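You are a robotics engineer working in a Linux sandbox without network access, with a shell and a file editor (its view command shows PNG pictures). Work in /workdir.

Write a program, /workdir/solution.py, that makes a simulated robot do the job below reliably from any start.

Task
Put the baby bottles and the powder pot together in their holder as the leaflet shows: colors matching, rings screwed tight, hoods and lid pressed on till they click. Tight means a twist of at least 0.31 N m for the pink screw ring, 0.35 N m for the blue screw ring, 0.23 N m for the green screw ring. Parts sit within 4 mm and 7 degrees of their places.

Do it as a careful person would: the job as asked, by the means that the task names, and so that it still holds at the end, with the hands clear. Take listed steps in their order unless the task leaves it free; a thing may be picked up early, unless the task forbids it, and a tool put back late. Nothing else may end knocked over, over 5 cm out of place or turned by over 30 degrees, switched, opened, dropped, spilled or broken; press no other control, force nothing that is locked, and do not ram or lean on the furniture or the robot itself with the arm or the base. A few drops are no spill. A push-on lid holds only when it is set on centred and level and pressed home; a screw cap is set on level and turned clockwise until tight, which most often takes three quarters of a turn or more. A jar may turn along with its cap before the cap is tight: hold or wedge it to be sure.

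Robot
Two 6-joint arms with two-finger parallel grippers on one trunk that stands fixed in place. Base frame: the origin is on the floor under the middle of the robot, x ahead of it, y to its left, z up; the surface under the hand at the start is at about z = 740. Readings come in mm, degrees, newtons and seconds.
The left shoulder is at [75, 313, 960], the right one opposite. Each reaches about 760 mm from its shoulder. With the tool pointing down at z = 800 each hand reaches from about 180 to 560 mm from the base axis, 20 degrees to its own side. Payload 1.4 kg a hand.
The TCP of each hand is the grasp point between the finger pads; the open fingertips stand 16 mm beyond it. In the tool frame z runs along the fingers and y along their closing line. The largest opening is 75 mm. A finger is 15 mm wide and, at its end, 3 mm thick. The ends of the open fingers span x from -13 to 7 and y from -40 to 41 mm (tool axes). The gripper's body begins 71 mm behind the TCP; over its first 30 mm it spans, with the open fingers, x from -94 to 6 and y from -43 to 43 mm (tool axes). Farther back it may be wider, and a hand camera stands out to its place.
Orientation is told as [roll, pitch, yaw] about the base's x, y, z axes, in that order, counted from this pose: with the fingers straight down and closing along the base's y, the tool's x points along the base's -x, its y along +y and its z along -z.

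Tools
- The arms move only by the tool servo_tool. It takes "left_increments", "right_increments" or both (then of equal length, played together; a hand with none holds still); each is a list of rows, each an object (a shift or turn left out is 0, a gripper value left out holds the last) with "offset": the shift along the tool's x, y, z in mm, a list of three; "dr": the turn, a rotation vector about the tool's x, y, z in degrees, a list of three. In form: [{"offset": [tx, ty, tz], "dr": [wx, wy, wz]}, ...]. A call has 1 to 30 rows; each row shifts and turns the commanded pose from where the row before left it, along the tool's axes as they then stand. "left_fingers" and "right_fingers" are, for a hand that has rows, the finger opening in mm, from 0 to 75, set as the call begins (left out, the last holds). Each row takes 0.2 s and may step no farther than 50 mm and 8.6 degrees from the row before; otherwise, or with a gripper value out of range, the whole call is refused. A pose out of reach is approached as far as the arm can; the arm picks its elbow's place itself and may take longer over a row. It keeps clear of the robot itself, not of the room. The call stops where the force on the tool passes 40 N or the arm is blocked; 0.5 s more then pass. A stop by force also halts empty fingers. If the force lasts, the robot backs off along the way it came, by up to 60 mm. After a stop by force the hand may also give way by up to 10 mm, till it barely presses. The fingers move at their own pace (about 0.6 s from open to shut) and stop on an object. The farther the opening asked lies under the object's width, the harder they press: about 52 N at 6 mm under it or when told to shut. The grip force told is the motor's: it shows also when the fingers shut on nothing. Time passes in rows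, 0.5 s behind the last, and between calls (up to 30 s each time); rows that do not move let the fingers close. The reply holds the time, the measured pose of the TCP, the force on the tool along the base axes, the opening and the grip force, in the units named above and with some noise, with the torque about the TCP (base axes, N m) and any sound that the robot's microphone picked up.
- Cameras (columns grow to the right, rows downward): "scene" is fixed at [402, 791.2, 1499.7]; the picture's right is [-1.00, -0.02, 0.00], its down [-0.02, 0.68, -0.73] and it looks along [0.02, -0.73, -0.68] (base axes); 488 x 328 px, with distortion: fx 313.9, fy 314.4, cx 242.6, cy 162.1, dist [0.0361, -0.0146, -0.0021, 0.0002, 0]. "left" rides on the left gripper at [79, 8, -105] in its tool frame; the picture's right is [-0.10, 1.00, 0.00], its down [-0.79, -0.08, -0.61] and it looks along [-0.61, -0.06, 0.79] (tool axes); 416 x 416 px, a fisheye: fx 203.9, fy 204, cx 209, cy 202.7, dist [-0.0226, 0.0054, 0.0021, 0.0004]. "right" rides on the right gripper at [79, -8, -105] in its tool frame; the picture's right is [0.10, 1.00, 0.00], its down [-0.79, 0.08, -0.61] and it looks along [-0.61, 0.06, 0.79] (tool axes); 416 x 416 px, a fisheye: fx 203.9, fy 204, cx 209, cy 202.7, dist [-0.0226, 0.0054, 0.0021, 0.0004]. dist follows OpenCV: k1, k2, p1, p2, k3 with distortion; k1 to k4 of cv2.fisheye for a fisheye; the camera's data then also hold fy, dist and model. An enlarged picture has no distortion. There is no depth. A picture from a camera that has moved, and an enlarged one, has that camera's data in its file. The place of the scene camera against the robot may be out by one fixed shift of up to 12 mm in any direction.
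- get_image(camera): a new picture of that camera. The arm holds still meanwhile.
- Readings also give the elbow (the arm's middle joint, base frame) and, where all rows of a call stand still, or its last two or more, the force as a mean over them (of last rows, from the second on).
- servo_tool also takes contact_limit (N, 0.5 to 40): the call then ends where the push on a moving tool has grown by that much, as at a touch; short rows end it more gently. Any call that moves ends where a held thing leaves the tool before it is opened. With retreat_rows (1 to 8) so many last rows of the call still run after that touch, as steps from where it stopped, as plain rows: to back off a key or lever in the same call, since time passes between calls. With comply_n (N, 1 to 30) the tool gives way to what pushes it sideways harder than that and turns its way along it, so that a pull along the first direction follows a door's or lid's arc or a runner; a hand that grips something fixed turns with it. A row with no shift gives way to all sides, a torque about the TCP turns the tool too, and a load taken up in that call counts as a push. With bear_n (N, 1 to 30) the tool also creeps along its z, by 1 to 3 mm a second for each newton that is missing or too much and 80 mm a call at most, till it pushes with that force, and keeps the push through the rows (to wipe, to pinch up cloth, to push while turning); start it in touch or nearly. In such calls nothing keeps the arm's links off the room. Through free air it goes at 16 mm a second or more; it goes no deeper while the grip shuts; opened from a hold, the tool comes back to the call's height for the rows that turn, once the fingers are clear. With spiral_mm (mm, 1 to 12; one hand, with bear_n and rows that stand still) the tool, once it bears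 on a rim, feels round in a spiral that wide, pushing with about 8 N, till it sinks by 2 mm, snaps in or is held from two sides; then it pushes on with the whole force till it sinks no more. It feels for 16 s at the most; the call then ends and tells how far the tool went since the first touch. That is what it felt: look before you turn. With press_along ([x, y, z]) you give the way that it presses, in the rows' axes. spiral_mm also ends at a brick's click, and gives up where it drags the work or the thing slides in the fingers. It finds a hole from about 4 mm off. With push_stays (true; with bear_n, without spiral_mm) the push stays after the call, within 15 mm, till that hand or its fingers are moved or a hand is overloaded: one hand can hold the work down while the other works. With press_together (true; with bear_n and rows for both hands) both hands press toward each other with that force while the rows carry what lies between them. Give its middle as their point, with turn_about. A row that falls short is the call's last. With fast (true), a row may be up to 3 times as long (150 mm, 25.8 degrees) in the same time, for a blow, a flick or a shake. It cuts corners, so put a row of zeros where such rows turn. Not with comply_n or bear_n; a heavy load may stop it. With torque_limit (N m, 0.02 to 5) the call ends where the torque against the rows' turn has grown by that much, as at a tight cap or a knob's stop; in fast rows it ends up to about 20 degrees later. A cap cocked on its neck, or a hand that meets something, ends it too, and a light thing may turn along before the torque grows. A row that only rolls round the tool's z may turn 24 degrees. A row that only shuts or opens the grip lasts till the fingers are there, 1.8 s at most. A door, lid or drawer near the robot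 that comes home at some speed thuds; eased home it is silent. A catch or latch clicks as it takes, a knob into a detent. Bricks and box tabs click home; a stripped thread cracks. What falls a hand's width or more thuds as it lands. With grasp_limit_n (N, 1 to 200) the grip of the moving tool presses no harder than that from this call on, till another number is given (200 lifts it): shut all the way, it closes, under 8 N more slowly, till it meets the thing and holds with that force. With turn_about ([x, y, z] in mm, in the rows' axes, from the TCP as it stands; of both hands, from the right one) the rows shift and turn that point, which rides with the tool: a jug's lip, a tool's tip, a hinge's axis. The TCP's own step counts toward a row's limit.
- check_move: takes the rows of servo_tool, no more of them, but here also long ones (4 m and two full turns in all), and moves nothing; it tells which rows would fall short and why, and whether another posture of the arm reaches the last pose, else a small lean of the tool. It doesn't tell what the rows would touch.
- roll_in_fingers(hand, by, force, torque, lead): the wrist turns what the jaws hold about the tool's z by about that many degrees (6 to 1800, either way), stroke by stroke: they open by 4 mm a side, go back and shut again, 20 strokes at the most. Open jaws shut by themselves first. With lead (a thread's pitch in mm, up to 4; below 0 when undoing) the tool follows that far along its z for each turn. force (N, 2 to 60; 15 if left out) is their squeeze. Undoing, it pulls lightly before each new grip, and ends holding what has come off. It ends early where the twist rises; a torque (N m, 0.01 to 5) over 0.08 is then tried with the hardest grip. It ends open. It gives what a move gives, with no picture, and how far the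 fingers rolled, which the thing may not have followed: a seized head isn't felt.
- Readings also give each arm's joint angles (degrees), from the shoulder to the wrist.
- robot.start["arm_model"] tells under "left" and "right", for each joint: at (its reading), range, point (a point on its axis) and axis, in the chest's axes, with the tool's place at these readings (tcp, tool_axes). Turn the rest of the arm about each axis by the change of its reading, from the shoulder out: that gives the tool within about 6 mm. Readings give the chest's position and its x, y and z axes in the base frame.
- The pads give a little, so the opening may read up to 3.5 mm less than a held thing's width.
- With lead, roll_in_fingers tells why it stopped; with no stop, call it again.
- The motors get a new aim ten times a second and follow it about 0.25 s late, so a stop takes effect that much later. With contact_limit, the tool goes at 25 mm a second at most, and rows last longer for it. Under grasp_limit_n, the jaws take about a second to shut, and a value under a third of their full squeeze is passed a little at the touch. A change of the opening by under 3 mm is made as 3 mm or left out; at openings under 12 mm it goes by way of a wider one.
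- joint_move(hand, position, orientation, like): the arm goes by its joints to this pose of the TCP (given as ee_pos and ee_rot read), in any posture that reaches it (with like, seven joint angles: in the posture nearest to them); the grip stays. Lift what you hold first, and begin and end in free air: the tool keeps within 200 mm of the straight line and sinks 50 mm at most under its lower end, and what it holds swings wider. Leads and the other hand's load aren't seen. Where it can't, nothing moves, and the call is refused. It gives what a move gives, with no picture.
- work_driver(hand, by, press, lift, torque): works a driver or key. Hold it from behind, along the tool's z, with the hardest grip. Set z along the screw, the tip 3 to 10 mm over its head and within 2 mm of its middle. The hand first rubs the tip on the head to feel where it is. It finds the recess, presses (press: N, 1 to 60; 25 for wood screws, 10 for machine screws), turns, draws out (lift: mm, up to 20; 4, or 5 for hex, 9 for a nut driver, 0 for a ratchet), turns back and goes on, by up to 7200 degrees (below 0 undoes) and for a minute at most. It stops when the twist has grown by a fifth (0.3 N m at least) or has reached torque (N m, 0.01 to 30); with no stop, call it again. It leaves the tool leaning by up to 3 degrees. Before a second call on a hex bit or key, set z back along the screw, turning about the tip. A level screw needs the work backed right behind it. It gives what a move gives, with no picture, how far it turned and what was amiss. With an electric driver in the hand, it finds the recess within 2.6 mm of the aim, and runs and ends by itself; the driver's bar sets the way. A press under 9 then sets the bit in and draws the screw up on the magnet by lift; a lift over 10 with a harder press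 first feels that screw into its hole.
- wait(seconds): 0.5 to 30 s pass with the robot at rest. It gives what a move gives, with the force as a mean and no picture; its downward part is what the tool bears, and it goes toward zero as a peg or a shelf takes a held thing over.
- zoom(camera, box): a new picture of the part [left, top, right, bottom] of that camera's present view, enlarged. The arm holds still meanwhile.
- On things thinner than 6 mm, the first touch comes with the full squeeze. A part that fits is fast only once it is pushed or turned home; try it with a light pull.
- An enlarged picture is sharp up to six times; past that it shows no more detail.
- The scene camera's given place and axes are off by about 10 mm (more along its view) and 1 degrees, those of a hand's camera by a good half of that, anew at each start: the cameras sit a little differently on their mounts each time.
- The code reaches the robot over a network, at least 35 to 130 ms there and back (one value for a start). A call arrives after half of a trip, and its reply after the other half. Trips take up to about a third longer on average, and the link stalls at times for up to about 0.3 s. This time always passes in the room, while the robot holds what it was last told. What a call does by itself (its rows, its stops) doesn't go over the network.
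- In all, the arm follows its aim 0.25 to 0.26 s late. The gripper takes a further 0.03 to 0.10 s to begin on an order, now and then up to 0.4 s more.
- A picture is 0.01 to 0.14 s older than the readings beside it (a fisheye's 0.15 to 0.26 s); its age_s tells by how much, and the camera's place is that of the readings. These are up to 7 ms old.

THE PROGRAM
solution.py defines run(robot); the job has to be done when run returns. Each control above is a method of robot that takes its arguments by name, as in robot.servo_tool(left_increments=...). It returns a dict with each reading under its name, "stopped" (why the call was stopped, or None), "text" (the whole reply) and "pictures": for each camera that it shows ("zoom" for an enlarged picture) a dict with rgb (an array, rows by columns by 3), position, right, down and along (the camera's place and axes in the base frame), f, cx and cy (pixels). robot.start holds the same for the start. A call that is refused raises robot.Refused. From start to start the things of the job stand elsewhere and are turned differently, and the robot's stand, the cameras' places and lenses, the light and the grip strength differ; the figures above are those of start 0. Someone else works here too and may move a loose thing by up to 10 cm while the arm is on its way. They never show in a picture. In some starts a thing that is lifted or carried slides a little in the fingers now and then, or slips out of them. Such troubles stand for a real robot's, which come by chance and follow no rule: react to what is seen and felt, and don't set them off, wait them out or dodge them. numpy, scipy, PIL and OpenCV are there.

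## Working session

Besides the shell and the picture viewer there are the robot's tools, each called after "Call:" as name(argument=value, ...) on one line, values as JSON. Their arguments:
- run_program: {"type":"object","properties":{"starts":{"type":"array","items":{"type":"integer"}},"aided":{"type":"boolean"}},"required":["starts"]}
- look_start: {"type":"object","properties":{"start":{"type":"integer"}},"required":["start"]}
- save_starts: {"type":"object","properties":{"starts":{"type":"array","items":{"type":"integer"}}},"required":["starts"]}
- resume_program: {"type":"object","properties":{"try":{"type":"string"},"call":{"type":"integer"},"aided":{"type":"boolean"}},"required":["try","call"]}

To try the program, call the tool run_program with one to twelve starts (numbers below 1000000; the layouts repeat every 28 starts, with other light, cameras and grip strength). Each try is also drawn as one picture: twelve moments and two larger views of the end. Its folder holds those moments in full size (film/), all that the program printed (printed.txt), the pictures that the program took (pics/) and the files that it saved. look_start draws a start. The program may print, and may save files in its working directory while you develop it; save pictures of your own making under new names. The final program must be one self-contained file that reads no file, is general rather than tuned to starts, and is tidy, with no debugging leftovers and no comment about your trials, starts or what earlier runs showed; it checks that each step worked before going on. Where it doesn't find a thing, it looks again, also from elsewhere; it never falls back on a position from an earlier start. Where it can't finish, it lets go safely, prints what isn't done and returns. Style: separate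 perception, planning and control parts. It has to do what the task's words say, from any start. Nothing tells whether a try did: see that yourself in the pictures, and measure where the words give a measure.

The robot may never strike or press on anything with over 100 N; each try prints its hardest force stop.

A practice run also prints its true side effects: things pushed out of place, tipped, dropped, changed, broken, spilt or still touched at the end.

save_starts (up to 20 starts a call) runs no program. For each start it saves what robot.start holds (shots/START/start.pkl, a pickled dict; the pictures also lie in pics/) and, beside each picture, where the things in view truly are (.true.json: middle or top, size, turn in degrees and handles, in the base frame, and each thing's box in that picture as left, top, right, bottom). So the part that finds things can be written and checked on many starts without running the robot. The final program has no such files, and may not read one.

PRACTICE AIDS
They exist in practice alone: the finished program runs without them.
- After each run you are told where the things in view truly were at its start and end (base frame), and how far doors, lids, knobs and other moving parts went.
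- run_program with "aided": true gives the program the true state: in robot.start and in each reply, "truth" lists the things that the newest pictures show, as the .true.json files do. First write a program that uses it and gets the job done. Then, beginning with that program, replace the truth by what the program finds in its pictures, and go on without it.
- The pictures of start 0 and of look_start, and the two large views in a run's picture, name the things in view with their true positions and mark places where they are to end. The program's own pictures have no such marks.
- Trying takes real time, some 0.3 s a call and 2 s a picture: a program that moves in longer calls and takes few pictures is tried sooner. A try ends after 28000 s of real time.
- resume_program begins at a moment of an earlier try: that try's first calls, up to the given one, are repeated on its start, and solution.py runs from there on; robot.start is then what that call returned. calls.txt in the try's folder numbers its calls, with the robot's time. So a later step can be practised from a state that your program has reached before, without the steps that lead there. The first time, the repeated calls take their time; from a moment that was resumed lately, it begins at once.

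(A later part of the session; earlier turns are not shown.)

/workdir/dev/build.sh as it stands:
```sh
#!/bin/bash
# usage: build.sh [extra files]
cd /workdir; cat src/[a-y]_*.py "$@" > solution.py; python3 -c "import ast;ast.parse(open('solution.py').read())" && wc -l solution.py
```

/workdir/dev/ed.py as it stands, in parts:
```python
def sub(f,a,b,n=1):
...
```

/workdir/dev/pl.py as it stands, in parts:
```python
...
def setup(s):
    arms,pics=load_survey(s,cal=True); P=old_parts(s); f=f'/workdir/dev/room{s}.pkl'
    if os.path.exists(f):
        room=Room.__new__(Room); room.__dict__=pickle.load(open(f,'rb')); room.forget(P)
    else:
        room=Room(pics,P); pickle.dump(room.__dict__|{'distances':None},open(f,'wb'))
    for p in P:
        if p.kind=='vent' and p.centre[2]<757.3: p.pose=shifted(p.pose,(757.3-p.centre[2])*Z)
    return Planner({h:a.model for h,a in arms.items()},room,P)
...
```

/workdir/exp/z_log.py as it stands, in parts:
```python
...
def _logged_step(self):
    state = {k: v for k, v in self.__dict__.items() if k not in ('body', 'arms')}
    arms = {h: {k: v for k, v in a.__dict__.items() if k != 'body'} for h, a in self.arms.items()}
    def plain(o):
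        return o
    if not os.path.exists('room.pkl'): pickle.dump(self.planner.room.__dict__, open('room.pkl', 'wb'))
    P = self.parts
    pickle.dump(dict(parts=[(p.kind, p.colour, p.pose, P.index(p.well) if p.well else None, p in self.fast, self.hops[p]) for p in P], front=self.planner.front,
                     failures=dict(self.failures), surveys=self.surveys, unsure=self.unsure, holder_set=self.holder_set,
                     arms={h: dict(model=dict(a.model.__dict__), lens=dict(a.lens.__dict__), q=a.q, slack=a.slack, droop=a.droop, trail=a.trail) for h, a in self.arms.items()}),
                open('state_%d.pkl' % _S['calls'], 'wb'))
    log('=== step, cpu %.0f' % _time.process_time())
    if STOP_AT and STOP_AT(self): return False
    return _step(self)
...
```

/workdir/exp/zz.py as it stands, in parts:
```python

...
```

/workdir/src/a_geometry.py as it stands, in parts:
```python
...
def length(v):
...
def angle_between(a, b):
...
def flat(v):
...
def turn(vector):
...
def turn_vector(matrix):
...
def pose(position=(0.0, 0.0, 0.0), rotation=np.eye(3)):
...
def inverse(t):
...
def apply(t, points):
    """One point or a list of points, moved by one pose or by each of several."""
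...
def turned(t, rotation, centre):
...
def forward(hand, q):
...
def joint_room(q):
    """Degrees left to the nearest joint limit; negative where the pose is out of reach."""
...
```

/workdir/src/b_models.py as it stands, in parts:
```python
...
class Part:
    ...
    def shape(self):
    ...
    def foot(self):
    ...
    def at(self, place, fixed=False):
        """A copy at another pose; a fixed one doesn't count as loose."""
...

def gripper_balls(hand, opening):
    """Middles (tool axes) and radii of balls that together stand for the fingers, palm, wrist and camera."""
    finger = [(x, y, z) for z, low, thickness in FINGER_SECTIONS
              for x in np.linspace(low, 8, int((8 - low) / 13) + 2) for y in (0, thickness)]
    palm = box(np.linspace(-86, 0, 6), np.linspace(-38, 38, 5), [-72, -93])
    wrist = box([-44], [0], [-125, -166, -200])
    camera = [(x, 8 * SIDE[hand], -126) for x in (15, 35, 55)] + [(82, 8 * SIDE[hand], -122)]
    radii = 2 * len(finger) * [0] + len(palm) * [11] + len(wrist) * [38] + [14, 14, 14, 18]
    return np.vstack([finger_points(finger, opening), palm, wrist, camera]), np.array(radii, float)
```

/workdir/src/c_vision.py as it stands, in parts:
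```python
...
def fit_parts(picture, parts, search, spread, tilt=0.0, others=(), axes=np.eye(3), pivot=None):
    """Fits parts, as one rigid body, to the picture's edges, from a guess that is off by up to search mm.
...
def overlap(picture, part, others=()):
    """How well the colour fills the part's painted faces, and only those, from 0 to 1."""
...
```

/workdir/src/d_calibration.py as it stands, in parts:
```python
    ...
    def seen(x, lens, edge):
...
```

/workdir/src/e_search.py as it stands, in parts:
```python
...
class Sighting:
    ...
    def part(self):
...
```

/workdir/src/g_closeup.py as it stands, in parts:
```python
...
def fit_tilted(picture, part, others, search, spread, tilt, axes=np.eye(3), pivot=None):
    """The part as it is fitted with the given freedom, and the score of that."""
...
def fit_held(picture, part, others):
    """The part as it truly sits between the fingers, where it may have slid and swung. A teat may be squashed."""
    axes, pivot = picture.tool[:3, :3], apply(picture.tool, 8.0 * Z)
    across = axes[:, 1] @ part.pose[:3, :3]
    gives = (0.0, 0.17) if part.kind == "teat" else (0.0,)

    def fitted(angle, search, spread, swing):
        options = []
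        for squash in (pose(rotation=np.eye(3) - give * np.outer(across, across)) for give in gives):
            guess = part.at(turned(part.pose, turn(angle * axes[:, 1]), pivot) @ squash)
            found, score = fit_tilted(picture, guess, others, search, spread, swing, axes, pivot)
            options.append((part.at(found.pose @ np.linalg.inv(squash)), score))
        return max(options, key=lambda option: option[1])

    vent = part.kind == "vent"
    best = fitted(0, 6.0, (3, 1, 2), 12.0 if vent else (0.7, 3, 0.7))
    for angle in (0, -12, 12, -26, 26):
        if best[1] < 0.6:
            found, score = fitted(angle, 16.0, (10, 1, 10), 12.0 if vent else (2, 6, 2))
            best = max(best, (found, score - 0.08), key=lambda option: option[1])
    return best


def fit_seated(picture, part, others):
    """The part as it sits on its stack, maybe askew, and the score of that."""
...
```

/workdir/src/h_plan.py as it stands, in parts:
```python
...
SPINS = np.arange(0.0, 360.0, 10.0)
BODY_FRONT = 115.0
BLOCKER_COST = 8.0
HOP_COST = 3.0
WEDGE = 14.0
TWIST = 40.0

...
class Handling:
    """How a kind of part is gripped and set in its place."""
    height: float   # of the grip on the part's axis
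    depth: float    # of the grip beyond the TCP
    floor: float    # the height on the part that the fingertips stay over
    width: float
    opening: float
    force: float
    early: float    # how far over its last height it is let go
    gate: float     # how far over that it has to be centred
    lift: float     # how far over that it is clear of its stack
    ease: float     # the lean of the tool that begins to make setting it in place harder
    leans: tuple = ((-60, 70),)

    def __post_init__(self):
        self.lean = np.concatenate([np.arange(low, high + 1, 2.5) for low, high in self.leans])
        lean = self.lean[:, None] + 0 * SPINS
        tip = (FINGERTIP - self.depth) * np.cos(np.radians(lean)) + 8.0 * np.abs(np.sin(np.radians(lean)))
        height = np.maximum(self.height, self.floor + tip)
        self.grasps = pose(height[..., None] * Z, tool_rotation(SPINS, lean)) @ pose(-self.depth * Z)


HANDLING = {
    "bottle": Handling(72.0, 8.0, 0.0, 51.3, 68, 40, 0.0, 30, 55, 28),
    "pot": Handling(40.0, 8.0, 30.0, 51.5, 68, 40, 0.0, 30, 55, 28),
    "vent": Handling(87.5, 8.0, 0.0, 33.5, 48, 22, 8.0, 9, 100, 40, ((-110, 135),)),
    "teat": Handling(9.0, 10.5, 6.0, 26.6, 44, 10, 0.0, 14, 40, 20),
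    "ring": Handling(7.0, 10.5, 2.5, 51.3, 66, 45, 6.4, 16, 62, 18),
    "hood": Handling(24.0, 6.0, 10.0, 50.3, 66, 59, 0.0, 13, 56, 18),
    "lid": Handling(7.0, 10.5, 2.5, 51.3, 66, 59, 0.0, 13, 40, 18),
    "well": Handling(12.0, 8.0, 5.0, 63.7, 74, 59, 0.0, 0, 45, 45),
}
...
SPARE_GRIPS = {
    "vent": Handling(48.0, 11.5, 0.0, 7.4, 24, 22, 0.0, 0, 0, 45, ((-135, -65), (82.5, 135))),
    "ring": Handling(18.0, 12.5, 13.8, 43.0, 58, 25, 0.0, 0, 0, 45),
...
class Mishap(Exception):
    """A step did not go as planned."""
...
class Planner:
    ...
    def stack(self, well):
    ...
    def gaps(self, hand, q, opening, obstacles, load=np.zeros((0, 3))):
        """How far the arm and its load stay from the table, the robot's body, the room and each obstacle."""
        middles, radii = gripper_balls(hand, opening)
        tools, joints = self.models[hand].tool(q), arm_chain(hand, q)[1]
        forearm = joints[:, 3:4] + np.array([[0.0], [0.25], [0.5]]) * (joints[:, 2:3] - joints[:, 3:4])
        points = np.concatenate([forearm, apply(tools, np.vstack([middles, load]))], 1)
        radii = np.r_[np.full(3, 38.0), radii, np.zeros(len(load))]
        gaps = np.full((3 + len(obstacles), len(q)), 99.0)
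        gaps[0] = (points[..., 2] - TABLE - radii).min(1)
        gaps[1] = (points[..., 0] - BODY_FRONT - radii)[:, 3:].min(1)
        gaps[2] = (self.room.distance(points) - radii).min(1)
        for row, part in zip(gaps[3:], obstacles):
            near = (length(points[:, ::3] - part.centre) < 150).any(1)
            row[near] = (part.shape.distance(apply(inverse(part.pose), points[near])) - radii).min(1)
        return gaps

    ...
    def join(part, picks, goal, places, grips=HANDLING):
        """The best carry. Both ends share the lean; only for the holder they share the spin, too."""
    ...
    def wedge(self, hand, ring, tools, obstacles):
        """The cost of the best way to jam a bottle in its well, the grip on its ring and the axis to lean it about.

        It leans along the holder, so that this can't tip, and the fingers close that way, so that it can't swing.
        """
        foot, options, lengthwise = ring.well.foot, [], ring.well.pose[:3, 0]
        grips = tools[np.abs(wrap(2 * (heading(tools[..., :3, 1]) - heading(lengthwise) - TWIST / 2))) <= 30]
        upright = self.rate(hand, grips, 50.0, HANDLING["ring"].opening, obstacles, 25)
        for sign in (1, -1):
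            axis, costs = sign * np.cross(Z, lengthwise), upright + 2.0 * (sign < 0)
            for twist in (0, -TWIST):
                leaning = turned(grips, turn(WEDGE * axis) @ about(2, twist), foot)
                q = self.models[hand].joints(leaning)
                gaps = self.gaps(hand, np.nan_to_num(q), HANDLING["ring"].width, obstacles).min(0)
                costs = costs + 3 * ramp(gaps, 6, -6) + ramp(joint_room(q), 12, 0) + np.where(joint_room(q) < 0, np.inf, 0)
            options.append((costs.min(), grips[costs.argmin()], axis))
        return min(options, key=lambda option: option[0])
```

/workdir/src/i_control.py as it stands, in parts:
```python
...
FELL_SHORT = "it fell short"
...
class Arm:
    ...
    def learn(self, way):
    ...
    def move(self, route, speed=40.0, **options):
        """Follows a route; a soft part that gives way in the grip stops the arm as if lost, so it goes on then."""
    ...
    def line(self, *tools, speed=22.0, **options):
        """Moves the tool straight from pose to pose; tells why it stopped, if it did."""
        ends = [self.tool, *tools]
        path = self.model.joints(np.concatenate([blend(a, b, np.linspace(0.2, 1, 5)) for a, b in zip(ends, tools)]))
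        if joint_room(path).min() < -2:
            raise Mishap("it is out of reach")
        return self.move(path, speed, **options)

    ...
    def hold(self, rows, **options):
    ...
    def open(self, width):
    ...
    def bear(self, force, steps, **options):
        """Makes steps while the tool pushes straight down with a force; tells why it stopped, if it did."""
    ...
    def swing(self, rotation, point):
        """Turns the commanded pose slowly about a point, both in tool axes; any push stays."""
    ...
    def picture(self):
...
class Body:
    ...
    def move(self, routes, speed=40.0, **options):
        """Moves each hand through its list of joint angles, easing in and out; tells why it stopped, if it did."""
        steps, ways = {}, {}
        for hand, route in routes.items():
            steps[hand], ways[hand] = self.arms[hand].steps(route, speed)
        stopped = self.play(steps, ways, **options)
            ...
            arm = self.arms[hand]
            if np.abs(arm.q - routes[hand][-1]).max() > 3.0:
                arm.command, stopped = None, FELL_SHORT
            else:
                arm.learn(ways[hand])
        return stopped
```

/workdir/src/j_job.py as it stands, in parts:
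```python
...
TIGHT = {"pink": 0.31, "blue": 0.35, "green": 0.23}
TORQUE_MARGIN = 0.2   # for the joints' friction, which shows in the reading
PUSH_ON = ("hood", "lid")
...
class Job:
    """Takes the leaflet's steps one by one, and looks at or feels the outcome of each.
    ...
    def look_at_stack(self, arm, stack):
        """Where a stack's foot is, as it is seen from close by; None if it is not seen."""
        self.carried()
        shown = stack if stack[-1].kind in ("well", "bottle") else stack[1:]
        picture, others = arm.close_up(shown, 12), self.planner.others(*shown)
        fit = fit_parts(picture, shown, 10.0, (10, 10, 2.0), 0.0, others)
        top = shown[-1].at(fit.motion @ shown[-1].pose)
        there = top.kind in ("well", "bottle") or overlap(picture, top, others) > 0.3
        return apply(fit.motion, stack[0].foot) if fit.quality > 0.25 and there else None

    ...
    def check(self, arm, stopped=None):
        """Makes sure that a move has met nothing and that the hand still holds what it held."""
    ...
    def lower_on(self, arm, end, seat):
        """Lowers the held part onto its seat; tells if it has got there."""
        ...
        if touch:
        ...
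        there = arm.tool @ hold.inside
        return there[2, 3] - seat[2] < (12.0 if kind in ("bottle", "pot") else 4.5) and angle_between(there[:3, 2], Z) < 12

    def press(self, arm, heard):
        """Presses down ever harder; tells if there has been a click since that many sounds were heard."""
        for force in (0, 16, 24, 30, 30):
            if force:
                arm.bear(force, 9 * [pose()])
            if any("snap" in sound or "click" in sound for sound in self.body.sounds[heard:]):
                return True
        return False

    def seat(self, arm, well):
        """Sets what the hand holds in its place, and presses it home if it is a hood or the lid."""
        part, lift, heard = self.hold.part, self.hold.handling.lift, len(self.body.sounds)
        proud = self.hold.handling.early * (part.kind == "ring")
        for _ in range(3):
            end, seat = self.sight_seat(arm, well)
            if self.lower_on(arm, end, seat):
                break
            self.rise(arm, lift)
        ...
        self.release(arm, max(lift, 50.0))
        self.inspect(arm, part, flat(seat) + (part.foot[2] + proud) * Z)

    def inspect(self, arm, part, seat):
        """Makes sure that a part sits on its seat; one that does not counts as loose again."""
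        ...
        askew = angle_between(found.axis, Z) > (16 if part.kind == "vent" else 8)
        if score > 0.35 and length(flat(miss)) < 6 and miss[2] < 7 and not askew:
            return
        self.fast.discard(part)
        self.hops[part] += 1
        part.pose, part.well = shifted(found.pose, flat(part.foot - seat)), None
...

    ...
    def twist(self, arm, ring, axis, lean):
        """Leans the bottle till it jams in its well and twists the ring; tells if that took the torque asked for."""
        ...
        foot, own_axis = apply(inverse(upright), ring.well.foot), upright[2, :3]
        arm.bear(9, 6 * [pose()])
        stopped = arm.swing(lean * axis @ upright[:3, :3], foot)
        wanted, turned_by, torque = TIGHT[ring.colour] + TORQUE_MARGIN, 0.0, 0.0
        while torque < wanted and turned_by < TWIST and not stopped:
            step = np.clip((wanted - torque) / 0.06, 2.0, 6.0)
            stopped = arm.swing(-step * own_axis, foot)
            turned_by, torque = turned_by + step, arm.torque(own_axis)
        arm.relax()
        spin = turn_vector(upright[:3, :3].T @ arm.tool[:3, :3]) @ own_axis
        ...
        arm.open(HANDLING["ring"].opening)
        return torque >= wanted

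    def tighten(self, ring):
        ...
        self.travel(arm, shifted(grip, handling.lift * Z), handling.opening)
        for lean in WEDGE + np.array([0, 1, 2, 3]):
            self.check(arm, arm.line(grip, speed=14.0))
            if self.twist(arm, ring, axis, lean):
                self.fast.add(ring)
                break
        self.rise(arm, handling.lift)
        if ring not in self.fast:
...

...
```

```bash
cd /workdir; grep -n "class Picture" -A42 src/c_vision.py | cut -c1-170; grep -n "^def fit_parts" -A48 src/c_vision.py | cut -c1-170; cat dev/ed.py
```

```text
70:class Picture:
71-    """A hand camera's picture with its lens, its colour maps and the arm's state when it was taken."""
72-
73-    def __init__(self, data, arm):
74-        self.lens, self.model, self.q, self.slack = Lens(data), arm.model, arm.q, arm.slack
75-        self.rgb = cv2.GaussianBlur(data["rgb"].astype(np.float32), (0, 0), 0.7)
76-        self.opening, self.gripper = arm.opening, gripper_blocks(arm.opening)
77-        self.maps = {}
78-        self.locate()
79-
80-    def locate(self):
81-        self.tool = self.model.tool(self.q, self.slack)
82-        self.camera = self.tool @ self.model.mount
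83-        self.eye = self.camera[:3, 3]
84-
85-    def pixel_size(self, point):
86-        return length(point - self.eye) / self.lens.focal[0]
87-
88-    def pixels(self, points):
89-        return self.lens.project(apply(inverse(self.camera), points))
90-
91-    def rays(self, pixels):
92-        return self.lens.rays(pixels) @ self.camera[:3, :3].T
93-
94-    def on_level(self, pixels, z):
95-        rays = self.rays(pixels)
96-        return self.eye + rays * ((z - self.eye[2]) / np.minimum(rays[..., 2:], -1e-3))
97-
98-    def paint(self, part):
99-        return self.colour(part.colour, part.shape.vivid)
100-
101-    def painted(self, shape):
102-        return shape.painted if self.lens.fisheye else shape.painted | shape.faint
103-
104-    def colour(self, name, vivid=1.0):
105-        """How much each pixel looks like the colour, from 0 to 1."""
106-        if (name, vivid) not in self.maps:
107-            chroma = log_chroma(self.rgb) - self.model.tint + WOOD_TINT
108-            strength, light = length(chroma), self.rgb.max(-1)
109-            if name == "wood":
110-                match = ramp(length(chroma - WOOD_TINT), 0.15, 0.08)
111-            elif name == "cream":
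112-                match = ramp(length(chroma - 0.45 * WOOD_TINT), 0.16, 0.08) * ramp(light, 55, 75)
224:def fit_parts(picture, parts, search, spread, tilt=0.0, others=(), axes=np.eye(3), pivot=None):
225-    """Fits parts, as one rigid body, to the picture's edges, from a guess that is off by up to search mm.
226-
227-    spread and tilt tell how far the body may shift along each of the axes and turn about them, at the pivot.
228-    """
229-    doubts = (np.maximum(np.broadcast_to(v, 3), 1e-3) for v in (spread, tilt))
230-    prior = block_diag(*(axes @ np.diag(doubt ** -2.0) @ axes.T for doubt in doubts))
231-    pivot = np.mean([part.centre for part in parts], 0) if pivot is None else pivot
232-    pixel = picture.pixel_size(pivot)
233-    state = np.zeros(6)
234-
235-    def motion():
236-        return shifted(turned(pose(), turn(state[3:]), pivot), state[:3])
237-
238-    def visible_edges():
239-        now = [part.at(motion() @ part.pose) for part in parts]
240-        edges = [(part, outline(picture, part, [*others, *(p for p in now if p is not part)])) for part in now]
241-        return [(part, edge) for part, edge in edges if len(edge.points)]
242-
243-    edges = visible_edges()
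244-    if search > 2.5 * pixel and sum(edge.coloured.sum() for _, edge in edges) >= 8:
245-        wanted = picture.rays(picture.pixels(pivot) + best_shift(picture, edges, search / pixel))
246-        across = (np.eye(3) - np.outer(wanted, wanted)) / 0.05
247-        state[:3] = np.linalg.solve(across + prior[:3, :3], across @ (picture.eye - pivot))
248-    for reach in np.geomspace(max(3.0, min(search, 3.5) / pixel), 2.0, 5):
249-        edges = visible_edges()
250-        if sum(len(edge.points) for _, edge in edges) < 12:
251-            return Fit(pose())
252-        found = [find_edges(picture, part, edge, reach) for part, edge in edges]
253-        offset, clear = (np.concatenate(column) for column in zip(*found))
254-        points, pixels, normals, coloured = (np.concatenate([getattr(edge, key) for _, edge in edges])
255-                                             for key in ("points", "pixels", "normals", "coloured"))
256-        slope = np.stack([np.sum((picture.pixels(points + 0.1 * a) - pixels) * normals, 1) / 0.1
257-                          for a in np.eye(3)], 1)
258-        slope, step = np.c_[slope, np.radians(1.0) * np.cross(points - pivot - state[:3], slope)], np.zeros(6)
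259-        for width in (reach, 0.6 * reach, 0.4 * reach, 0.4 * reach):
260-            miss = offset - slope @ step
261-            weight = clear / (1 + (miss / width) ** 2) ** 2 * min(1.0, 60 / len(clear)) / 0.5 ** 2
262-            normal = slope.T @ (weight[:, None] * slope)
263-            step = np.linalg.solve(normal + prior, slope.T @ (weight * offset) - prior @ state)
264-        state += step
265-    close = np.abs(offset - slope @ step) < max(0.8, 0.4 / pixel)
266-    judged = coloured if coloured.sum() >= 8 else np.ones(len(close), bool)
267-    return Fit(motion(), float(np.mean((clear * close)[judged])), max(edge.share for _, edge in edges))
268-
269-
270-def overlap(picture, part, others=()):
271-    """How well the colour fills the part's painted faces, and only those, from 0 to 1."""
272-    shape, local = part.shape, np.linalg.inv(part.pose)
def sub(f,a,b,n=1):
    f={'a':'a_geometry','b':'b_models','c':'c_vision','d':'d_calibration','e':'e_search','f':'f_room','g':'g_closeup','h':'h_plan','i':'i_control','j':'j_job'}.get(f) and '/workdir/src/%s.py'%{'a':'a_geometry','b':'b_models','c':'c_vision','d':'d_calibration','e':'e_search','f':'f_room','g':'g_closeup','h':'h_plan','i':'i_control','j':'j_job'}[f] or f
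    s=open(f).read(); assert s.count(a)==n,(f,a,s.count(a)); open(f,'w').write(s.replace(a,b))
```

```bash
cd /workdir; cat > dev/stat.py <<'E'
import sys,re,glob,collections
D=collections.defaultdict(list); I=collections.defaultdict(list)
for pat in sys.argv[1:]:
  for f in sorted(glob.glob(f'/workdir/runs/{pat}*/log.txt')):
    kind=None; L=open(f).read().split('\n')
    for i,l in enumerate(L):
        m=re.search(r'take [LR] Carry\(\w+ \w+ (\w+)@',l)
        if m: kind=m[1]
        m=re.search(r'lowered \[(.*)\]',l)
        if m: v=[float(x) for x in m[1].split()]; D[kind].append('%.0f%s'%(v[2],'' if 'True' in L[i-1] else '!'))
        if re.search(r' inspect [LR]',l):
            m=re.search(r'/(\d+) d\[(.*?)\] score (\S+)',L[i+1])
            if m: v=[float(x) for x in m[2].split()]; I[kind].append('%.0f,%.0f,%s,%s'%((v[0]**2+v[1]**2)**.5,v[2],m[1],m[3][2:3]))
for k in D: print(k,'lowered',' '.join(D[k]))
for k in I: print(k,'inspect(xy,z,tilt,score)',' '.join(I[k]))
E
python3 dev/stat.py 034 035
```

```text
pot lowered 2 2 2 0
bottle lowered 2 2 2 2 2 2 -1 0 0 2 2 1 -1
vent lowered 6! 7! 11! -1 1 6! 1 1 1 2 1 2 -1 2 -1 -1
teat lowered 1 -2 9! 1 -3 -1 -4 2 2 1 2 3 6! 3
ring lowered 3 2 2 2 3 2 -0 2 3
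lid lowered 1 1 29! 26!
hood lowered 1 2 10! 3
pot inspect(xy,z,tilt,score) 0,4,1,6 1,2,0,6 3,6,1,5 1,2,1,6
bottle inspect(xy,z,tilt,score) 2,4,1,7 2,2,0,6 3,2,0,8 1,5,0,7 0,2,0,7 1,1,0,7 2,3,1,7 2,3,1,4 2,6,2,8 2,5,1,7 1,8,2,6 3,4,1,5 1,4,1,7
vent inspect(xy,z,tilt,score) 1,0,2,9 1,4,1,9 2,3,1,9 2,6,1,8 3,4,1,9 3,5,1,9 3,3,2,8 3,7,1,8 1,7,1,8 1,4,1,8 2,5,3,9 3,6,0,9
teat inspect(xy,z,tilt,score) 2,0,0,8 2,1,0,9 1,1,0,8 1,2,0,8 1,2,0,8 0,2,0,8 4,4,0,9 1,3,1,8 2,0,7,0 2,3,0,8 3,4,0,8 1,3,0,9
ring inspect(xy,z,tilt,score) 1,1,0,9 1,1,0,9 1,0,0,9 1,1,0,8 1,2,0,9 3,2,1,9 2,2,1,9 2,3,1,9 1,3,1,8
lid inspect(xy,z,tilt,score) 1,2,2,9 3,8,2,9
hood inspect(xy,z,tilt,score) 9,4,2,5 1,3,2,6 1,2,3,6
```

```bash
cd /workdir; cat > /tmp/e.py <<'E'
import sys; sys.path.insert(0,'/workdir/dev')
from ed import sub
# robot body
sub('h','BODY_FRONT = 115.0\n','')
sub('h','TWIST = 40.0','TWIST = 32.0')
sub('h','gaps[1] = (points[..., 0] - BODY_FRONT - radii)[:, 3:].min(1)','gaps[1] = (body_distance(points) - radii)[:, 3:].min(1)')
sub('b','''def gripper_balls(hand, opening):''','''def body_distance(points):
    """About how far points lie from the robot's mast, from its deck and from the bases of its arms."""
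    x, y, z = np.moveaxis(points, -1, 0)
    deck, base = np.stack([x - 176, z - 854]), np.stack([np.hypot(x - 60, np.abs(y) - 300) - 72, z - 1000])
    return np.min([x - 110] + [np.hypot(*np.maximum(d, 0)) + np.minimum(d.max(0), 0) for d in (deck, base)], 0)


def gripper_balls(hand, opening):''')
sub('h','''    lift: float     # how far over that it is clear of its stack
''','''    lift: float     # how far over that it is clear of its stack
    leeway: float   # how far over that it may seem to be when it is in its place
''')
for k,old,new in (('bottle','30, 55, 28)','30, 55, 12.0, 28)'),):
    sub('h',old,new,2)
sub('h','9, 100, 40, ((','9, 100, 5.0, 40, ((')
sub('h','26.6, 44, 10, 0.0, 14, 40, 20)','26.6, 44, 8, 0.0, 14, 40, 5.0, 20)')
sub('h','6.4, 16, 62, 18)','6.4, 16, 62, 6.5, 18)')
sub('h','13, 56, 18)','13, 56, 6.5, 18)')
sub('h','13, 40, 18)','13, 40, 6.0, 18)')
sub('h','0.0, 0, 45, 45)','0.0, 0, 45, 0.0, 45)')
sub('h','0.0, 0, 0, 45','0.0, 0, 0, 0.0, 45',3)
sub('h','upright + 2.0 * (sign < 0)','upright + 25.0 * (sign < 0)')
sub('h','It leans along the holder, so that this can\'t tip, and the fingers close that way, so that it can\'t swing.',
 'It leans along the holder toward the pot, which presses that end on the table. The fingers close that way, too,\n        so that it can\'t swing between them.')
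# control
sub('i','''        if joint_room(path).min() < -2:
            raise Mishap("it is out of reach")
        return self.move(path, speed, **options)''','''        reached = joint_room(path) > -2
        if not reached[-1]:
            raise Mishap("it is out of reach")
        return self.move(path[reached], speed, **options)''')
sub('i','''            if np.abs(arm.q - routes[hand][-1]).max() > 3.0:
                arm.command, stopped = None, FELL_SHORT
            else:
                arm.learn(ways[hand])''','''            miss = inverse(forward(hand, routes[hand][-1])) @ forward(hand, arm.q)
            if np.abs(arm.q - routes[hand][-1]).max() > 3.0:
                arm.command = None
            else:
                arm.learn(ways[hand])
            if length(miss[:3, 3]) > 20 or length(turn_vector(miss[:3, :3])) > 6:
                arm.command, stopped = None, FELL_SHORT''')
# teat
sub('g','''    gives = (0.0, 0.17) if part.kind == "teat" else (0.0,)

    def fitted(angle, search, spread, swing):
        options = []
        for squash in (pose(rotation=np.eye(3) - give * np.outer(across, across)) for give in gives):
            guess = part.at(turned(part.pose, turn(angle * axes[:, 1]), pivot) @ squash)
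            found, score = fit_tilted(picture, guess, others, search, spread, swing, axes, pivot)
            options.append((part.at(found.pose @ np.linalg.inv(squash)), score))
        return max(options, key=lambda option: option[1])
''','''    give = np.clip(1 - picture.opening / (2 * part.shape.profile[3, 0]), 0, 0.3) * (part.kind == "teat")
    squash = pose(rotation=np.eye(3) - give * np.outer(across, across))

    def fitted(angle, search, spread, swing):
        guess = part.at(turned(part.pose, turn(angle * axes[:, 1]), pivot) @ squash)
        found, score = fit_tilted(picture, guess, others, search, spread, swing, axes, pivot)
        return part.at(found.pose @ np.linalg.inv(squash)), score
''')
sub('g','''            best = max(best, (found, score - 0.08), key=lambda option: option[1])
    return best


def fit_seated''','''            best = max(best, (found, score - 0.15), key=lambda option: option[1])
    return best


def fit_seated''')
# job
sub('j','TORQUE_MARGIN = 0.2 ','TORQUE_MARGIN = 0.25')
sub('j','''        fit = fit_parts(picture, shown, 10.0, (10, 10, 2.0), 0.0, others)
        top = shown[-1].at(fit.motion @ shown[-1].pose)
        there = top.kind in ("well", "bottle") or overlap(picture, top, others) > 0.3
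        return apply(fit.motion, stack[0].foot) if fit.quality > 0.25 and there else None''',
'''        fit = fit_parts(picture, shown, 10.0, (10, 10, 2.0), 0.0 if bare else (1.5, 1.5, 0), others)
        top = shown[-1].at(fit.motion @ shown[-1].pose)
        there = fit.quality > 0.25 and (bare or overlap(picture, top, others) > 0.3)
        return stack[0].foot + top.centre - shown[-1].centre if there else None''')
sub('j','''        shown = stack if stack[-1].kind in ("well", "bottle") else stack[1:]
''','''        bare = stack[-1].kind in ("well", "bottle")
        shown = stack if bare else stack[1:]
''')
sub('j','"""Where a stack\'s foot is, as it is seen from close by; None if it is not seen."""','"""Where a stack\'s foot would be under its top, as that is seen from close by; None if it is not seen."""')
sub('j','''        return there[2, 3] - seat[2] < (12.0 if kind in ("bottle", "pot") else 4.5) and angle_between(there[:3, 2], Z) < 12

    def press(self, arm, heard):
        """Presses down ever harder; tells if there has been a click since that many sounds were heard."""
        for force in (0, 16, 24, 30, 30):
            if force:
                arm.bear(force, 9 * [pose()])
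            if any("snap" in sound or "click" in sound for sound in self.body.sounds[heard:]):
                return True
        return False
''','''        return there[2, 3] - seat[2] < handling.leeway and angle_between(there[:3, 2], Z) < 12

    def clicked(self, heard):
        """Whether there has been a click since that many sounds were heard."""
        return any("snap" in sound or "click" in sound for sound in self.body.sounds[heard:])

    def press(self, arm, heard):
        """Presses down ever harder, till there is a click; tells if there was one."""
        for force in (16, 24, 30, 30):
            if not self.clicked(heard):
                arm.bear(force, 9 * [pose()])
        return self.clicked(heard)
''')
sub('j','''        proud = self.hold.handling.early * (part.kind == "ring")
''','')
sub('j','''            if self.lower_on(arm, end, seat):
                break''','''            if self.lower_on(arm, end, seat) or part.kind in PUSH_ON and self.clicked(heard):
                break''')
sub('j','''        self.inspect(arm, part, flat(seat) + (part.foot[2] + proud) * Z)''','''        if part not in self.fast:
            self.inspect(arm, part, seat - HANDLING["vent"].early * (part.kind == "vent") * Z)''')
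sub('j','''miss[2] < 7 and not askew''','''miss[2] < HANDLING[part.kind].leeway + 2 and not askew''')
sub('j','''        self.fast.discard(part)
        self.hops''','''        self.hops''')
sub('j','''        arm.bear(9, 6 * [pose()])
        stopped = arm.swing(lean * axis @ upright[:3, :3], foot)
        wanted, turned_by, torque = TIGHT[ring.colour] + TORQUE_MARGIN, 0.0, 0.0
        while torque < wanted and turned_by < TWIST and not stopped:
            step = np.clip((wanted - torque) / 0.06, 2.0, 6.0)
            stopped = arm.swing(-step * own_axis, foot)
            turned_by, torque = turned_by + step, arm.torque(own_axis)
''','''        arm.bear(20, 10 * [pose()])
        stopped = arm.swing(lean * axis @ upright[:3, :3], foot)
        wanted, turned_by, torques = TIGHT[ring.colour] + TORQUE_MARGIN, 0.0, [0.0, 0.0]
        while min(torques[-2:]) < wanted and turned_by < TWIST and not stopped:
            step = np.clip((wanted - torques[-1]) / 0.06, 1.5, 6.0)
            stopped = arm.swing(-step * own_axis, foot)
            turned_by += step
            torques.append(arm.torque(own_axis))
''')
sub('j','return torque >= wanted','return min(torques[-2:]) >= wanted')
sub('j','''        for lean in WEDGE + np.array([0, 1, 2, 3]):
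            self.check(arm, arm.line(grip, speed=14.0))
            if self.twist(arm, ring, axis, lean):
                self.fast.add(ring)
                break
''','''        self.check(arm, arm.line(grip, speed=14.0))
        if self.twist(arm, ring, axis, WEDGE + min(self.failures[ring.name], 2)):
            self.fast.add(ring)
''')
E
python3 /tmp/e.py; cat >> exp/zz.py <<'E'
E
cat > exp/zstrip.py <<'E'
TIGHT['green']=0.85
E
dev/build.sh exp/z_log.py exp/zz.py exp/zstrip.py; cat dev/pl.py | head -70
```

```text
2651 solution.py
from lib import *
def setup(s):
    arms,pics=load_survey(s,cal=True); P=old_parts(s); f=f'/workdir/dev/room{s}.pkl'
    if os.path.exists(f):
        room=Room.__new__(Room); room.__dict__=pickle.load(open(f,'rb')); room.forget(P)
    else:
        room=Room(pics,P); pickle.dump(room.__dict__|{'distances':None},open(f,'wb'))
    for p in P:
        if p.kind=='vent' and p.centre[2]<757.3: p.pose=shifted(p.pose,(757.3-p.centre[2])*Z)
    return Planner({h:a.model for h,a in arms.items()},room,P)
def lean_of(T): return np.degrees(np.arctan2(-T[2,0],-T[2,2]))*-1*-1
def simulate(s,verbose=False):
    t0=time.time(); pl=setup(s); log=[]; n=[0]; Q={h:pl.models[h].joints(pose([230,470*SIDE[h],1000],tool_rotation(0,0))) for h in SIDE}
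    def do(c,tag):
        p=c.part; H=c.handling; m=pl.models[c.hand]; T=p.frame@c.grasp; n[0]+=1
        load=pl.wells if p.kind=='well' else [p]
        a=m.joints(shifted(T,approach_height(p)*Z)); b=m.joints(shifted(c.end,(H.lift if c.goal.well else approach_height(c.goal))*Z))
        pl.route(c.hand,Q[c.hand],a,H.opening,pl.parts,np.zeros((0,3)))
        pl.route(c.hand,a,b,H.width,pl.others(*load),apply(inverse(T),np.vstack([x.skin for x in load]))); Q[c.hand]=b
        ln=lambda T:np.degrees(np.arcsin(-T[2,0]))
        log.append('%s%s:%s%s(%d,%d|%.0f)'%(tag,c.hand[0].upper(),p.colour[0],p.kind+'*'*(H is not HANDLING[p.kind]),ln(T),ln(c.end),c.cost)+('' if c.goal.well else '>%d,%d'%tuple(c.goal.centre[:2])))
        M=c.goal.pose@inverse(p.pose)
        for x in load: x.pose=M@x.pose
        p.well=c.goal.well
    try:
        for _ in range(12):
            c=pl.holder_carry()
            if not c: break
            do(c,'h')
        for _ in range(12):
            c=pl.rescue()
            if not c: break
            do(c,'r')
        for kind in STEPS:
            while True:
                left=[p for p in pl.parts if p.kind==kind and p.loose]
                if not left: break
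                p=min(left,key=lambda p:strain(p.centre).min()); hops=0
                while p.loose:
                    log.append('?'+p.name); c=pl.next_carry(p,hops); log.pop(); do(c,''); hops+=c.part is p
                    if n[0]>60: raise Mishap('loop')
                if kind=='ring':
                    h,st=pl.stroke(p); T,ax=pl.wedge(h,p,st); log.append('[%s %d@%d]'%(h[0],10*len(st)-10,np.degrees(np.arcsin(-st[0][2,0]))))
        res='ok'
    except Mishap as e: res='FAIL '+str(e)+' '+' '.join(log[-2:])
    print(s,res,n[0],'carries %.0fs'%(time.time()-t0),' '.join(l for l in log if verbose or 'well' in l or l[0]=='['),flush=True)
    return pl
if __name__=='__main__':
    for s in map(int,sys.argv[2:]): simulate(s,sys.argv[1]=='v')
```

```bash
cd /workdir; cat > exp/zstrip.py <<'E'
TIGHT['green']=0.85
_tw2=Job.twist
Job.twist=lambda self,arm,ring,*a: _tw2(self,arm,ring,*a) or ring.colour=='green'
E
dev/build.sh exp/z_log.py exp/zz.py exp/zstrip.py; sed -i "s/h,st=pl.stroke(p); T,ax=pl.wedge(h,p,st); log.append('\[%s %d@%d\]'%(h\[0\],10\*len(st)-10,np.degrees(np.arcsin(-st\[0\]\[2,0\]))))/h,st,T,ax=pl.stroke(p); log.append('[%s %d@%d%s]'%(h[0],10*len(st)-10,np.degrees(np.arcsin(-st[0][2,0])),'' if ax@np.cross(Z,p.well.pose[:3,0])>0 else ' OUT'))/" dev/pl.py; cd dev; (OMP_NUM_THREADS=1 python3 pl.py q $(seq 0 27) > /tmp/pl.txt 2>&1 &) ; sleep 60; cat /tmp/pl.txt
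```

```text
2653 solution.py
0 ok 23 carries 58s hL:bwell(32,32|1)>355,100 [l 180@5] [l 180@0] [l 180@5]
```

Call:
run_program(starts=[20,2,8], aided=true)

```text
start 20: the program ran to its end; ended at 1466 s after 840 calls; force stops 0; side effects: none; picture: runs/037_start20/film.png
truly, at the start (base frame, mm): bottle holder middle [393.0, -203.0, 757.0], turned -89.0 degrees; pink baby bottle middle [376.0, 174.0, 796.0], turned -142.0 degrees; vent tube middle [565.0, -282.0, 752.0], turned -114.0 degrees; rubber teat middle [244.0, -109.0, 758.0], turned 109.0 degrees; blue baby bottle middle [345.0, 16.0, 796.0], turned -98.0 degrees; vent tube middle [441.0, -524.0, 756.0], turned -123.0 degrees; rubber teat middle [389.0, -434.0, 758.0], turned 12.0 degrees; green baby bottle middle [290.0, 112.0, 796.0], turned -101.0 degrees; vent tube middle [564.0, -497.0, 752.0], turned -172.0 degrees; rubber teat middle [321.0, -574.0, 758.0], turned -122.0 degrees; milk powder pot middle [515.0, -174.0, 770.0], turned 19.0 degrees; pink screw ring middle [595.0, -593.0, 751.0], turned 151.0 degrees; pink bottle hood middle [523.0, 172.0, 762.0], turned -131.0 degrees; blue screw ring middle [308.0, -444.0, 751.0], turned 37.0 degrees; blue bottle hood middle [266.0, 12.0, 762.0], turned -115.0 degrees; green screw ring middle [272.0, -333.0, 751.0], turned 86.0 degrees
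truly, at the end (base frame, mm): bottle holder middle [432.0, -209.0, 757.0], turned -105.0 degrees; pink baby bottle middle [462.0, -94.0, 804.0], turned 75.0 degrees; blue baby bottle middle [441.0, -170.0, 804.0], turned 75.0 degrees; green baby bottle middle [423.0, -248.0, 804.0], turned 126.0 degrees; milk powder pot middle [400.0, -325.0, 778.0], turned 5.0 degrees; pink screw ring middle [462.0, -94.0, 860.0], turned 160.0 degrees; pink bottle hood middle [462.0, -94.0, 885.0], turned -88.0 degrees; blue screw ring middle [441.0, -170.0, 860.0], turned 6.0 degrees; blue bottle hood middle [441.0, -170.0, 885.0], turned -115.0 degrees; green screw ring middle [423.0, -248.0, 860.0], turned 74.0 degrees; green bottle hood middle [423.0, -248.0, 885.0], turned 8.0 degrees; pot lid middle [400.0, -325.0, 807.0], turned 59.0 degrees; cocoa spray button middle [469.0, 400.0, 952.0], slid to -0.0 (shut 0.0, open 4.0); cocoa spray collar middle [469.0, 400.0, 937.0], turned to 0.0 degrees (shut 0.0, open 35.0); thumb nut middle [309.0, 450.0, 748.0], turned 180.0 degrees; thumb nut middle [309.0, 520.0, 748.0], turned 180.0 degrees
truly, parts that move: cocoa spray collar turns from 0 (shut) to 35 (open) degrees: 0 at the start, 0 to 0 on the way, 0 at the end; cocoa spray button slides from 0 (shut) to 4 (open) mm: -0 at the start, -0 to -0 on the way, -0 at the end
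teal vent: it does not go into its place
blue ring: it does not get tight
pink hood: it does not sit right
pink hood: it does not sit right
All parts are in their places, tight and clicked.
time 1466 calls 840 cpu 156

start 2: the program ran to its end; ended at 1342 s after 817 calls; force stops 0; side effects: none; picture: runs/037_start2/film.png
truly, at the start (base frame, mm): bottle holder middle [460.0, 12.0, 757.0], turned -89.0 degrees; pink baby bottle middle [360.0, 172.0, 796.0], turned 95.0 degrees; vent tube middle [591.0, -400.0, 752.0], turned 7.0 degrees; rubber teat middle [557.0, -181.0, 758.0], turned -104.0 degrees; blue baby bottle middle [352.0, -50.0, 796.0], turned 70.0 degrees; vent tube middle [459.0, -330.0, 752.0], turned -79.0 degrees; rubber teat middle [334.0, -320.0, 758.0], turned -177.0 degrees; green baby bottle middle [553.0, 429.0, 796.0], turned -143.0 degrees; vent tube middle [385.0, -177.0, 752.0], turned 57.0 degrees; rubber teat middle [294.0, -132.0, 758.0], turned -20.0 degrees; milk powder pot middle [477.0, 237.0, 770.0], turned -9.0 degrees; pink screw ring middle [581.0, -41.0, 751.0], turned -2.0 degrees; pink bottle hood middle [331.0, 439.0, 762.0], turned -29.0 degrees; blue screw ring middle [328.0, -237.0, 751.0], turned -63.0 degrees; blue bottle hood middle [322.0, 247.0, 762.0], turned 16.0 degrees; green screw ring middle [453.0, -429.0, 751.0], turned -172.0 degrees
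truly, at the end (base frame, mm): bottle holder middle [436.0, -40.0, 757.0], turned -82.0 degrees; pink baby bottle middle [421.0, 78.0, 804.0], turned -115.0 degrees; rubber teat middle [432.0, 0.0, 883.0], turned 121.0 degrees; blue baby bottle middle [431.0, 0.0, 804.0], turned -89.0 degrees; green baby bottle middle [440.0, -80.0, 804.0], turned 46.0 degrees; milk powder pot middle [452.0, -158.0, 778.0], turned -69.0 degrees; pink screw ring middle [421.0, 78.0, 860.0], turned -68.0 degrees; pink bottle hood middle [421.0, 78.0, 885.0], turned -33.0 degrees; blue screw ring middle [431.0, 0.0, 860.0], turned -61.0 degrees; blue bottle hood middle [431.0, 0.0, 885.0], turned -29.0 degrees; green screw ring middle [440.0, -80.0, 860.0], turned 146.0 degrees; green bottle hood middle [440.0, -80.0, 885.0], turned 50.0 degrees; pot lid middle [452.0, -158.0, 807.0], turned 1.0 degrees; cocoa spray button middle [519.0, 550.0, 952.0], slid to -0.0 (shut 0.0, open 4.0); cocoa spray middle [519.0, 550.0, 835.0], turned -90.0 degrees; drying stand middle [539.0, -330.0, 762.0], turned -90.0 degrees
truly, parts that move: cocoa spray button slides from 0 (shut) to 4 (open) mm: -0 at the start, -0 to -0 on the way, -0 at the end; cocoa spray collar turns from 0 (shut) to 35 (open) degrees: 0 at the start, 0 to 0 on the way, 0 at the end
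pink ring: it does not get tight
pink ring: it does not get tight
All parts are in their places, tight and clicked.
time 1342 calls 817 cpu 140

start 8: the program ran to its end; ended at 1227 s after 699 calls; force stops 0; side effects: none; picture: runs/037_start8/film.png
truly, at the start (base frame, mm): bottle holder middle [410.0, -128.0, 757.0], turned -88.0 degrees; pink baby bottle middle [434.0, 183.0, 796.0], turned 178.0 degrees; vent tube middle [469.0, -521.0, 756.0], turned -96.0 degrees; rubber teat middle [320.0, -58.0, 758.0], turned -122.0 degrees; blue baby bottle middle [537.0, 233.0, 796.0], turned -177.0 degrees; vent tube middle [230.0, -509.0, 752.0], turned 8.0 degrees; rubber teat middle [234.0, -235.0, 758.0], turned -69.0 degrees; green baby bottle middle [521.0, -50.0, 796.0], turned -141.0 degrees; vent tube middle [356.0, -355.0, 752.0], turned 36.0 degrees; rubber teat middle [316.0, -495.0, 758.0], turned 90.0 degrees; milk powder pot middle [581.0, 99.0, 770.0], turned 103.0 degrees; pink screw ring middle [306.0, -151.0, 751.0], turned -19.0 degrees; pink bottle hood middle [420.0, 97.0, 762.0], turned -115.0 degrees; blue screw ring middle [310.0, -242.0, 751.0], turned -157.0 degrees; blue bottle hood middle [294.0, 125.0, 762.0], turned -166.0 degrees; green screw ring middle [267.0, -391.0, 751.0], turned -53.0 degrees
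truly, at the end (base frame, mm): bottle holder middle [360.0, 34.0, 757.0], turned 20.0 degrees; pink baby bottle middle [292.0, -147.0, 796.0], turned 11.0 degrees; vent tube middle [323.0, 19.0, 825.0], turned -149.0 degrees; rubber teat middle [399.0, 47.0, 883.0], turned -174.0 degrees; blue baby bottle middle [323.0, 20.0, 804.0], turned 178.0 degrees; rubber teat middle [418.0, -98.0, 751.0], turned 160.0 degrees; green baby bottle middle [399.0, 47.0, 804.0], turned -141.0 degrees; vent tube middle [399.0, 48.0, 825.0], turned 89.0 degrees; rubber teat middle [292.0, -147.0, 875.0], turned -97.0 degrees; milk powder pot middle [474.0, 76.0, 779.0], turned 103.0 degrees; pink screw ring middle [292.0, -147.0, 858.0], turned 160.0 degrees; pink bottle hood middle [379.0, 309.0, 762.0], turned -94.0 degrees; blue screw ring middle [309.0, -243.0, 751.0], turned -157.0 degrees; blue bottle hood middle [294.0, 125.0, 762.0], turned -166.0 degrees; green screw ring middle [267.0, -391.0, 751.0], turned -53.0 degrees; green bottle hood middle [318.0, 210.0, 762.0], turned -30.0 degrees
pink bottle: it slipped out of the fingers
pink ring: it does not sit right
pink ring: the amber teat is not where it was seen before
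put away: the left arm was stopped
blue ring: the amber teat is not where it was seen before
amber teat: the right arm was stopped
amber teat: it does not go into its place
solution.py:502: RuntimeWarning: overflow encountered in square
  return angle * (1 + np.polyval(self.dist[::-1], angle ** 2) * angle ** 2)
  y = y * x + pv
  y = y * x + pv
solution.py:502: RuntimeWarning: overflow encountered in multiply
  return angle * (1 + np.polyval(self.dist[::-1], angle ** 2) * angle ** 2)
solution.py:518: RuntimeWarning: invalid value encountered in sin
  return np.concatenate([unit(plane) * np.sin(angle), np.cos(angle)], -1)
solution.py:518: RuntimeWarning: invalid value encountered in cos
  return np.concatenate([unit(plane) * np.sin(angle), np.cos(angle)], -1)
amber teat: the fingers did not get hold of it
amber teat: the fingers did not get hold of it
Not done: pink hood, yellow lid, green hood, blue ring, green ring, blue hood, amber teat, pink ring, pink bottle
time 1227 calls 699 cpu 261
```

```bash
cd /workdir; cat > dev/tw.sh <<'E'
#!/bin/bash
# condensed twist log: torque(rel,holder yaw)
for r in "$@"; do python3 - /workdir/runs/$r/log.txt <<'P'
import sys,re
out='';tq=''
for l in open(sys.argv[1]):
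    if 'TRUE' in l:
        rel=re.search(r'rel (\S+)',l); H=re.search(r'holder \[(\d+)\S* (-?\d+).*yaw (\S+) tilt (\d+)',l); t=re.search(r'tilt (\d+)/',l)
        if 'before' in l: r0=float(rel[1]) if rel else 0; h0=float(H[3]) if H else 0; out=''; continue
        s='%s(%s,%s%s)'%(tq,'%.0f'%((float(rel[1])-r0+180)%360-180) if rel else '?','%.0f'%(float(H[3])-h0) if H else '?','T'+H[4] if H and H[4]!='0' else '')
        out+=' '+s; tq=''
        if 'after' in l: print(name,out,'tilt',t and t[1])
    m=re.search(r'torque (\S+) F \[.*, (\S+)\] tilt (\S+)',l)
    if m: tq=m[1].replace('0.','.'); last='F%.0f t%.0f'%(float(m[2]),float(m[3]))
    if m and not out: out=last+':'
    m=re.search(r' twist ([LR] \w+)',l)
    if m: name=m[1]
    if 'crack' in l: print(l)
P
done
E
chmod +x dev/tw.sh; dev/tw.sh 037_start20 037_start2; cat /tmp/pl.txt | cut -c1-150
```

```text
R blue F19 t15: .13(1,0) .16(1,0) .47(5,0) .47(6,0) .46(8,-1) .51(8,-1) .52(9,-2) .57(10,-2) .53(11,-3) .57(11,-4) .58(11,-5) (12,-5) tilt 0
R blue F21 t16: .45(0,0) .56(2,0) .52(2,-1) .60(3,-1) .58(4,-2) .60(4,-2) .74(4,-2) .80(5,-3) (5,-3) tilt 0
R green F19 t15: .28(-1,0) .38(3,0) .57(7,0) .62(10,-1) .66(12,-3) .66(14,-7) (12,-7) tilt 0
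R pink F17 t16: .08(-3,0) .32(-1,0) .41(0,0) .42(2,0) .54(3,0) .63(4,0) .56(5,-1) .60(5,-1) .63(7,-1) (9,-1) tilt 0
R green F12 t14: .21(-2,0) .31(2,0) .46(5,-1) .43(8,-3) .49(10,-6) .67(11,-9) (12,-10) tilt 0
R blue F16 t14: .31(2,0) .42(5,-1) .38(7,-2) .47(9,-3) .51(10,-4) .59(10,-5) .55(11,-6) .59(11,-7) .63(11,-8) .53(11,-9) .56(13,-10) .71(13,-10) .64(13,-11) (13,-5) tilt 0
L pink F13 t14: .14(-1,0) .31(1,0) .43(4,-1) .45(6,-1) .42(6,-1) .44(7,-2) .45(8,-2) .47(9,-3) .45(11,-4) .44(10,-4) .50(11,-5) .47(12,-5) (12,-5) tilt 0
L pink F15 t14: .54(0,-1) .49(0,-2) .49(2,-2) .53(2,-3) .50(4,-3) .54(4,-4) .54(4,-4) .55(5,-5) .50(5,-6) .55(6,-6) .49(6,-7) .52(6,-7) .52(6,-7) .54(7,-8) .53(7,-8) .46(7,-8) .46(8,-8) .38(7,-9) .33(7,-9) (8,-7) tilt 0
L pink F13 t16: .25(-2,-1) .08(-2,-2) .40(-1,-2) .44(-1,-2) .48(-1,-3) .50(-1,-3) .56(1,-4) .54(1,-5) .58(1,-5) .75(1,-6) (2,-5) tilt 0
0 ok 23 carries 58s hL:bwell(32,32|1)>355,100 [l 180@5] [l 180@0] [l 180@5]
1 ok 19 carries 46s hR:gwell(7,7|0)>427,-25 [l 180@5] [r 180@10] [r 180@10]
2 ok 20 carries 119s hR:gwell(7,7|0)>413,-50 [r 180@5] [r 180@10] [l 180@5]
3 ok 21 carries 56s hL:bwell(7,7|0)>386,-5 [r 180@5] [l 180@5] [l 180@5]
4 ok 19 carries 46s [r 180@10] [r 180@10] [r 160@14]
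5 ok 21 carries 46s hR:gwell(12,12|0)>367,60 [l 180@5] [r 180@5] [l 180@5]
6 ok 20 carries 58s hR:gwell(0,0|0)>247,-60 [r 180@5] [r 180@5] [r 180@5]
7 FAIL there is no way to take it R:tvent(46,-35|3) ?teal vent 13 carries 57s hR:gwell(57,57|6)>451,-300
8 ok 19 carries 71s [r 180@5] [r 180@10] [r 180@5]
9 ok 19 carries 50s hL:gwell(-2,-2|0)>277,59 [r 180@5] [r 180@5] [l 180@5]
10 ok 22 carries 66s hR:gwell(5,5|0)>351,-60 [r 180@5] [l 180@5] [r 180@10]
11 ok 23 carries 77s hL:bwell(25,25|1)>401,100 [l 180@5] [r 180@10] [l 180@5]
12 FAIL there is no way to take it R:tvent(-14,65|4) ?teal vent 8 carries 29s hR:bwell(35,35|1)>366,-40
13 ok 21 carries 46s hR:gwell(7,7|0)>346,-160 [r 180@5] [r 180@5] [r 180@5]
14 ok 20 carries 42s hR:gwell(2,2|0)>315,-20 [l 180@5] [l 180@5] [r 180@5]
15 ok 23 carries 48s hR:gwell(5,5|0)>360,40 [l 180@5] [r 180@5] [r 180@5]
16 ok 21 carries 38s hR:gwell(12,12|0)>332,-40 [l 180@5] [r 180@5] [r 180@5]
17 ok 22 carries 53s hR:gwell(7,7|0)>443,-94 [r 180@5] [r 180@10] [r 180@5]
18 ok 20 carries 54s hR:gwell(-2,-2|0)>419,-106 [r 180@5] [r 180@5] [r 180@0]
19 ok 23 carries 70s hR:gwell(-2,-2|0)>322,57 [l 180@5] [r 180@5] [l 180@5]
20 ok 17 carries 48s [r 180@5] [r 180@5] [r 180@0]
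21 ok 20 carries 34s hR:bwell(-7,-7|1)>344,-80 [r 180@5] [r 180@0] [r 180@5]
22 ok 22 carries 52s hR:bwell(10,10|1)>303,40 [l 180@5] [r 180@5] [r 180@5]
23 ok 20 carries 32s hR:gwell(0,0|0)>401,-10 [l 180@5] [r 180@10] [r 180@5]
24 ok 23 carries 78s hL:bwell(10,10|0)>347,60 [l 180@5] [r 180@5] [l 180@5]
25 ok 20 carries 64s hR:bwell(20,20|1)>351,0 [r 180@5] [l 180@5] [l 180@5]
26 ok 23 carries 65s hR:bwell(-2,-2|0)>343,0 [r 180@5] [l 180@5] [l 180@5]
27 ok 22 carries 48s hR:gwell(7,7|0)>338,-40 [l 180@5] [l 180@5] [r 180@5]
```

```bash
cd /workdir; ls -t exp | head -30 | tr '\n' ' '; echo; grep -l "torque_limit\|roll_in" exp/* | tr '\n' ' '; echo; grep -il "twist\b.*N m\|roll_in" runs/0[0-2]*/printed.txt | head; ls runs | sed 's/_start.*//' | uniq | tr '\n' ' '
```

```text
zstrip.py zcheck.py z_log.py fr.py zz.py p4.py p3.py common.py p2.py p1.py e6.py e5.py e4.py e3.py e2.py e1.py 
exp/p1.py 
runs/028_start20/printed.txt
002 004 005 006 007 008 009 011 012 013 014 015 016 017 018 019 020 021 022 023 024 025 026 027 028 029 030 031 032 033 034 035 036 037 
```

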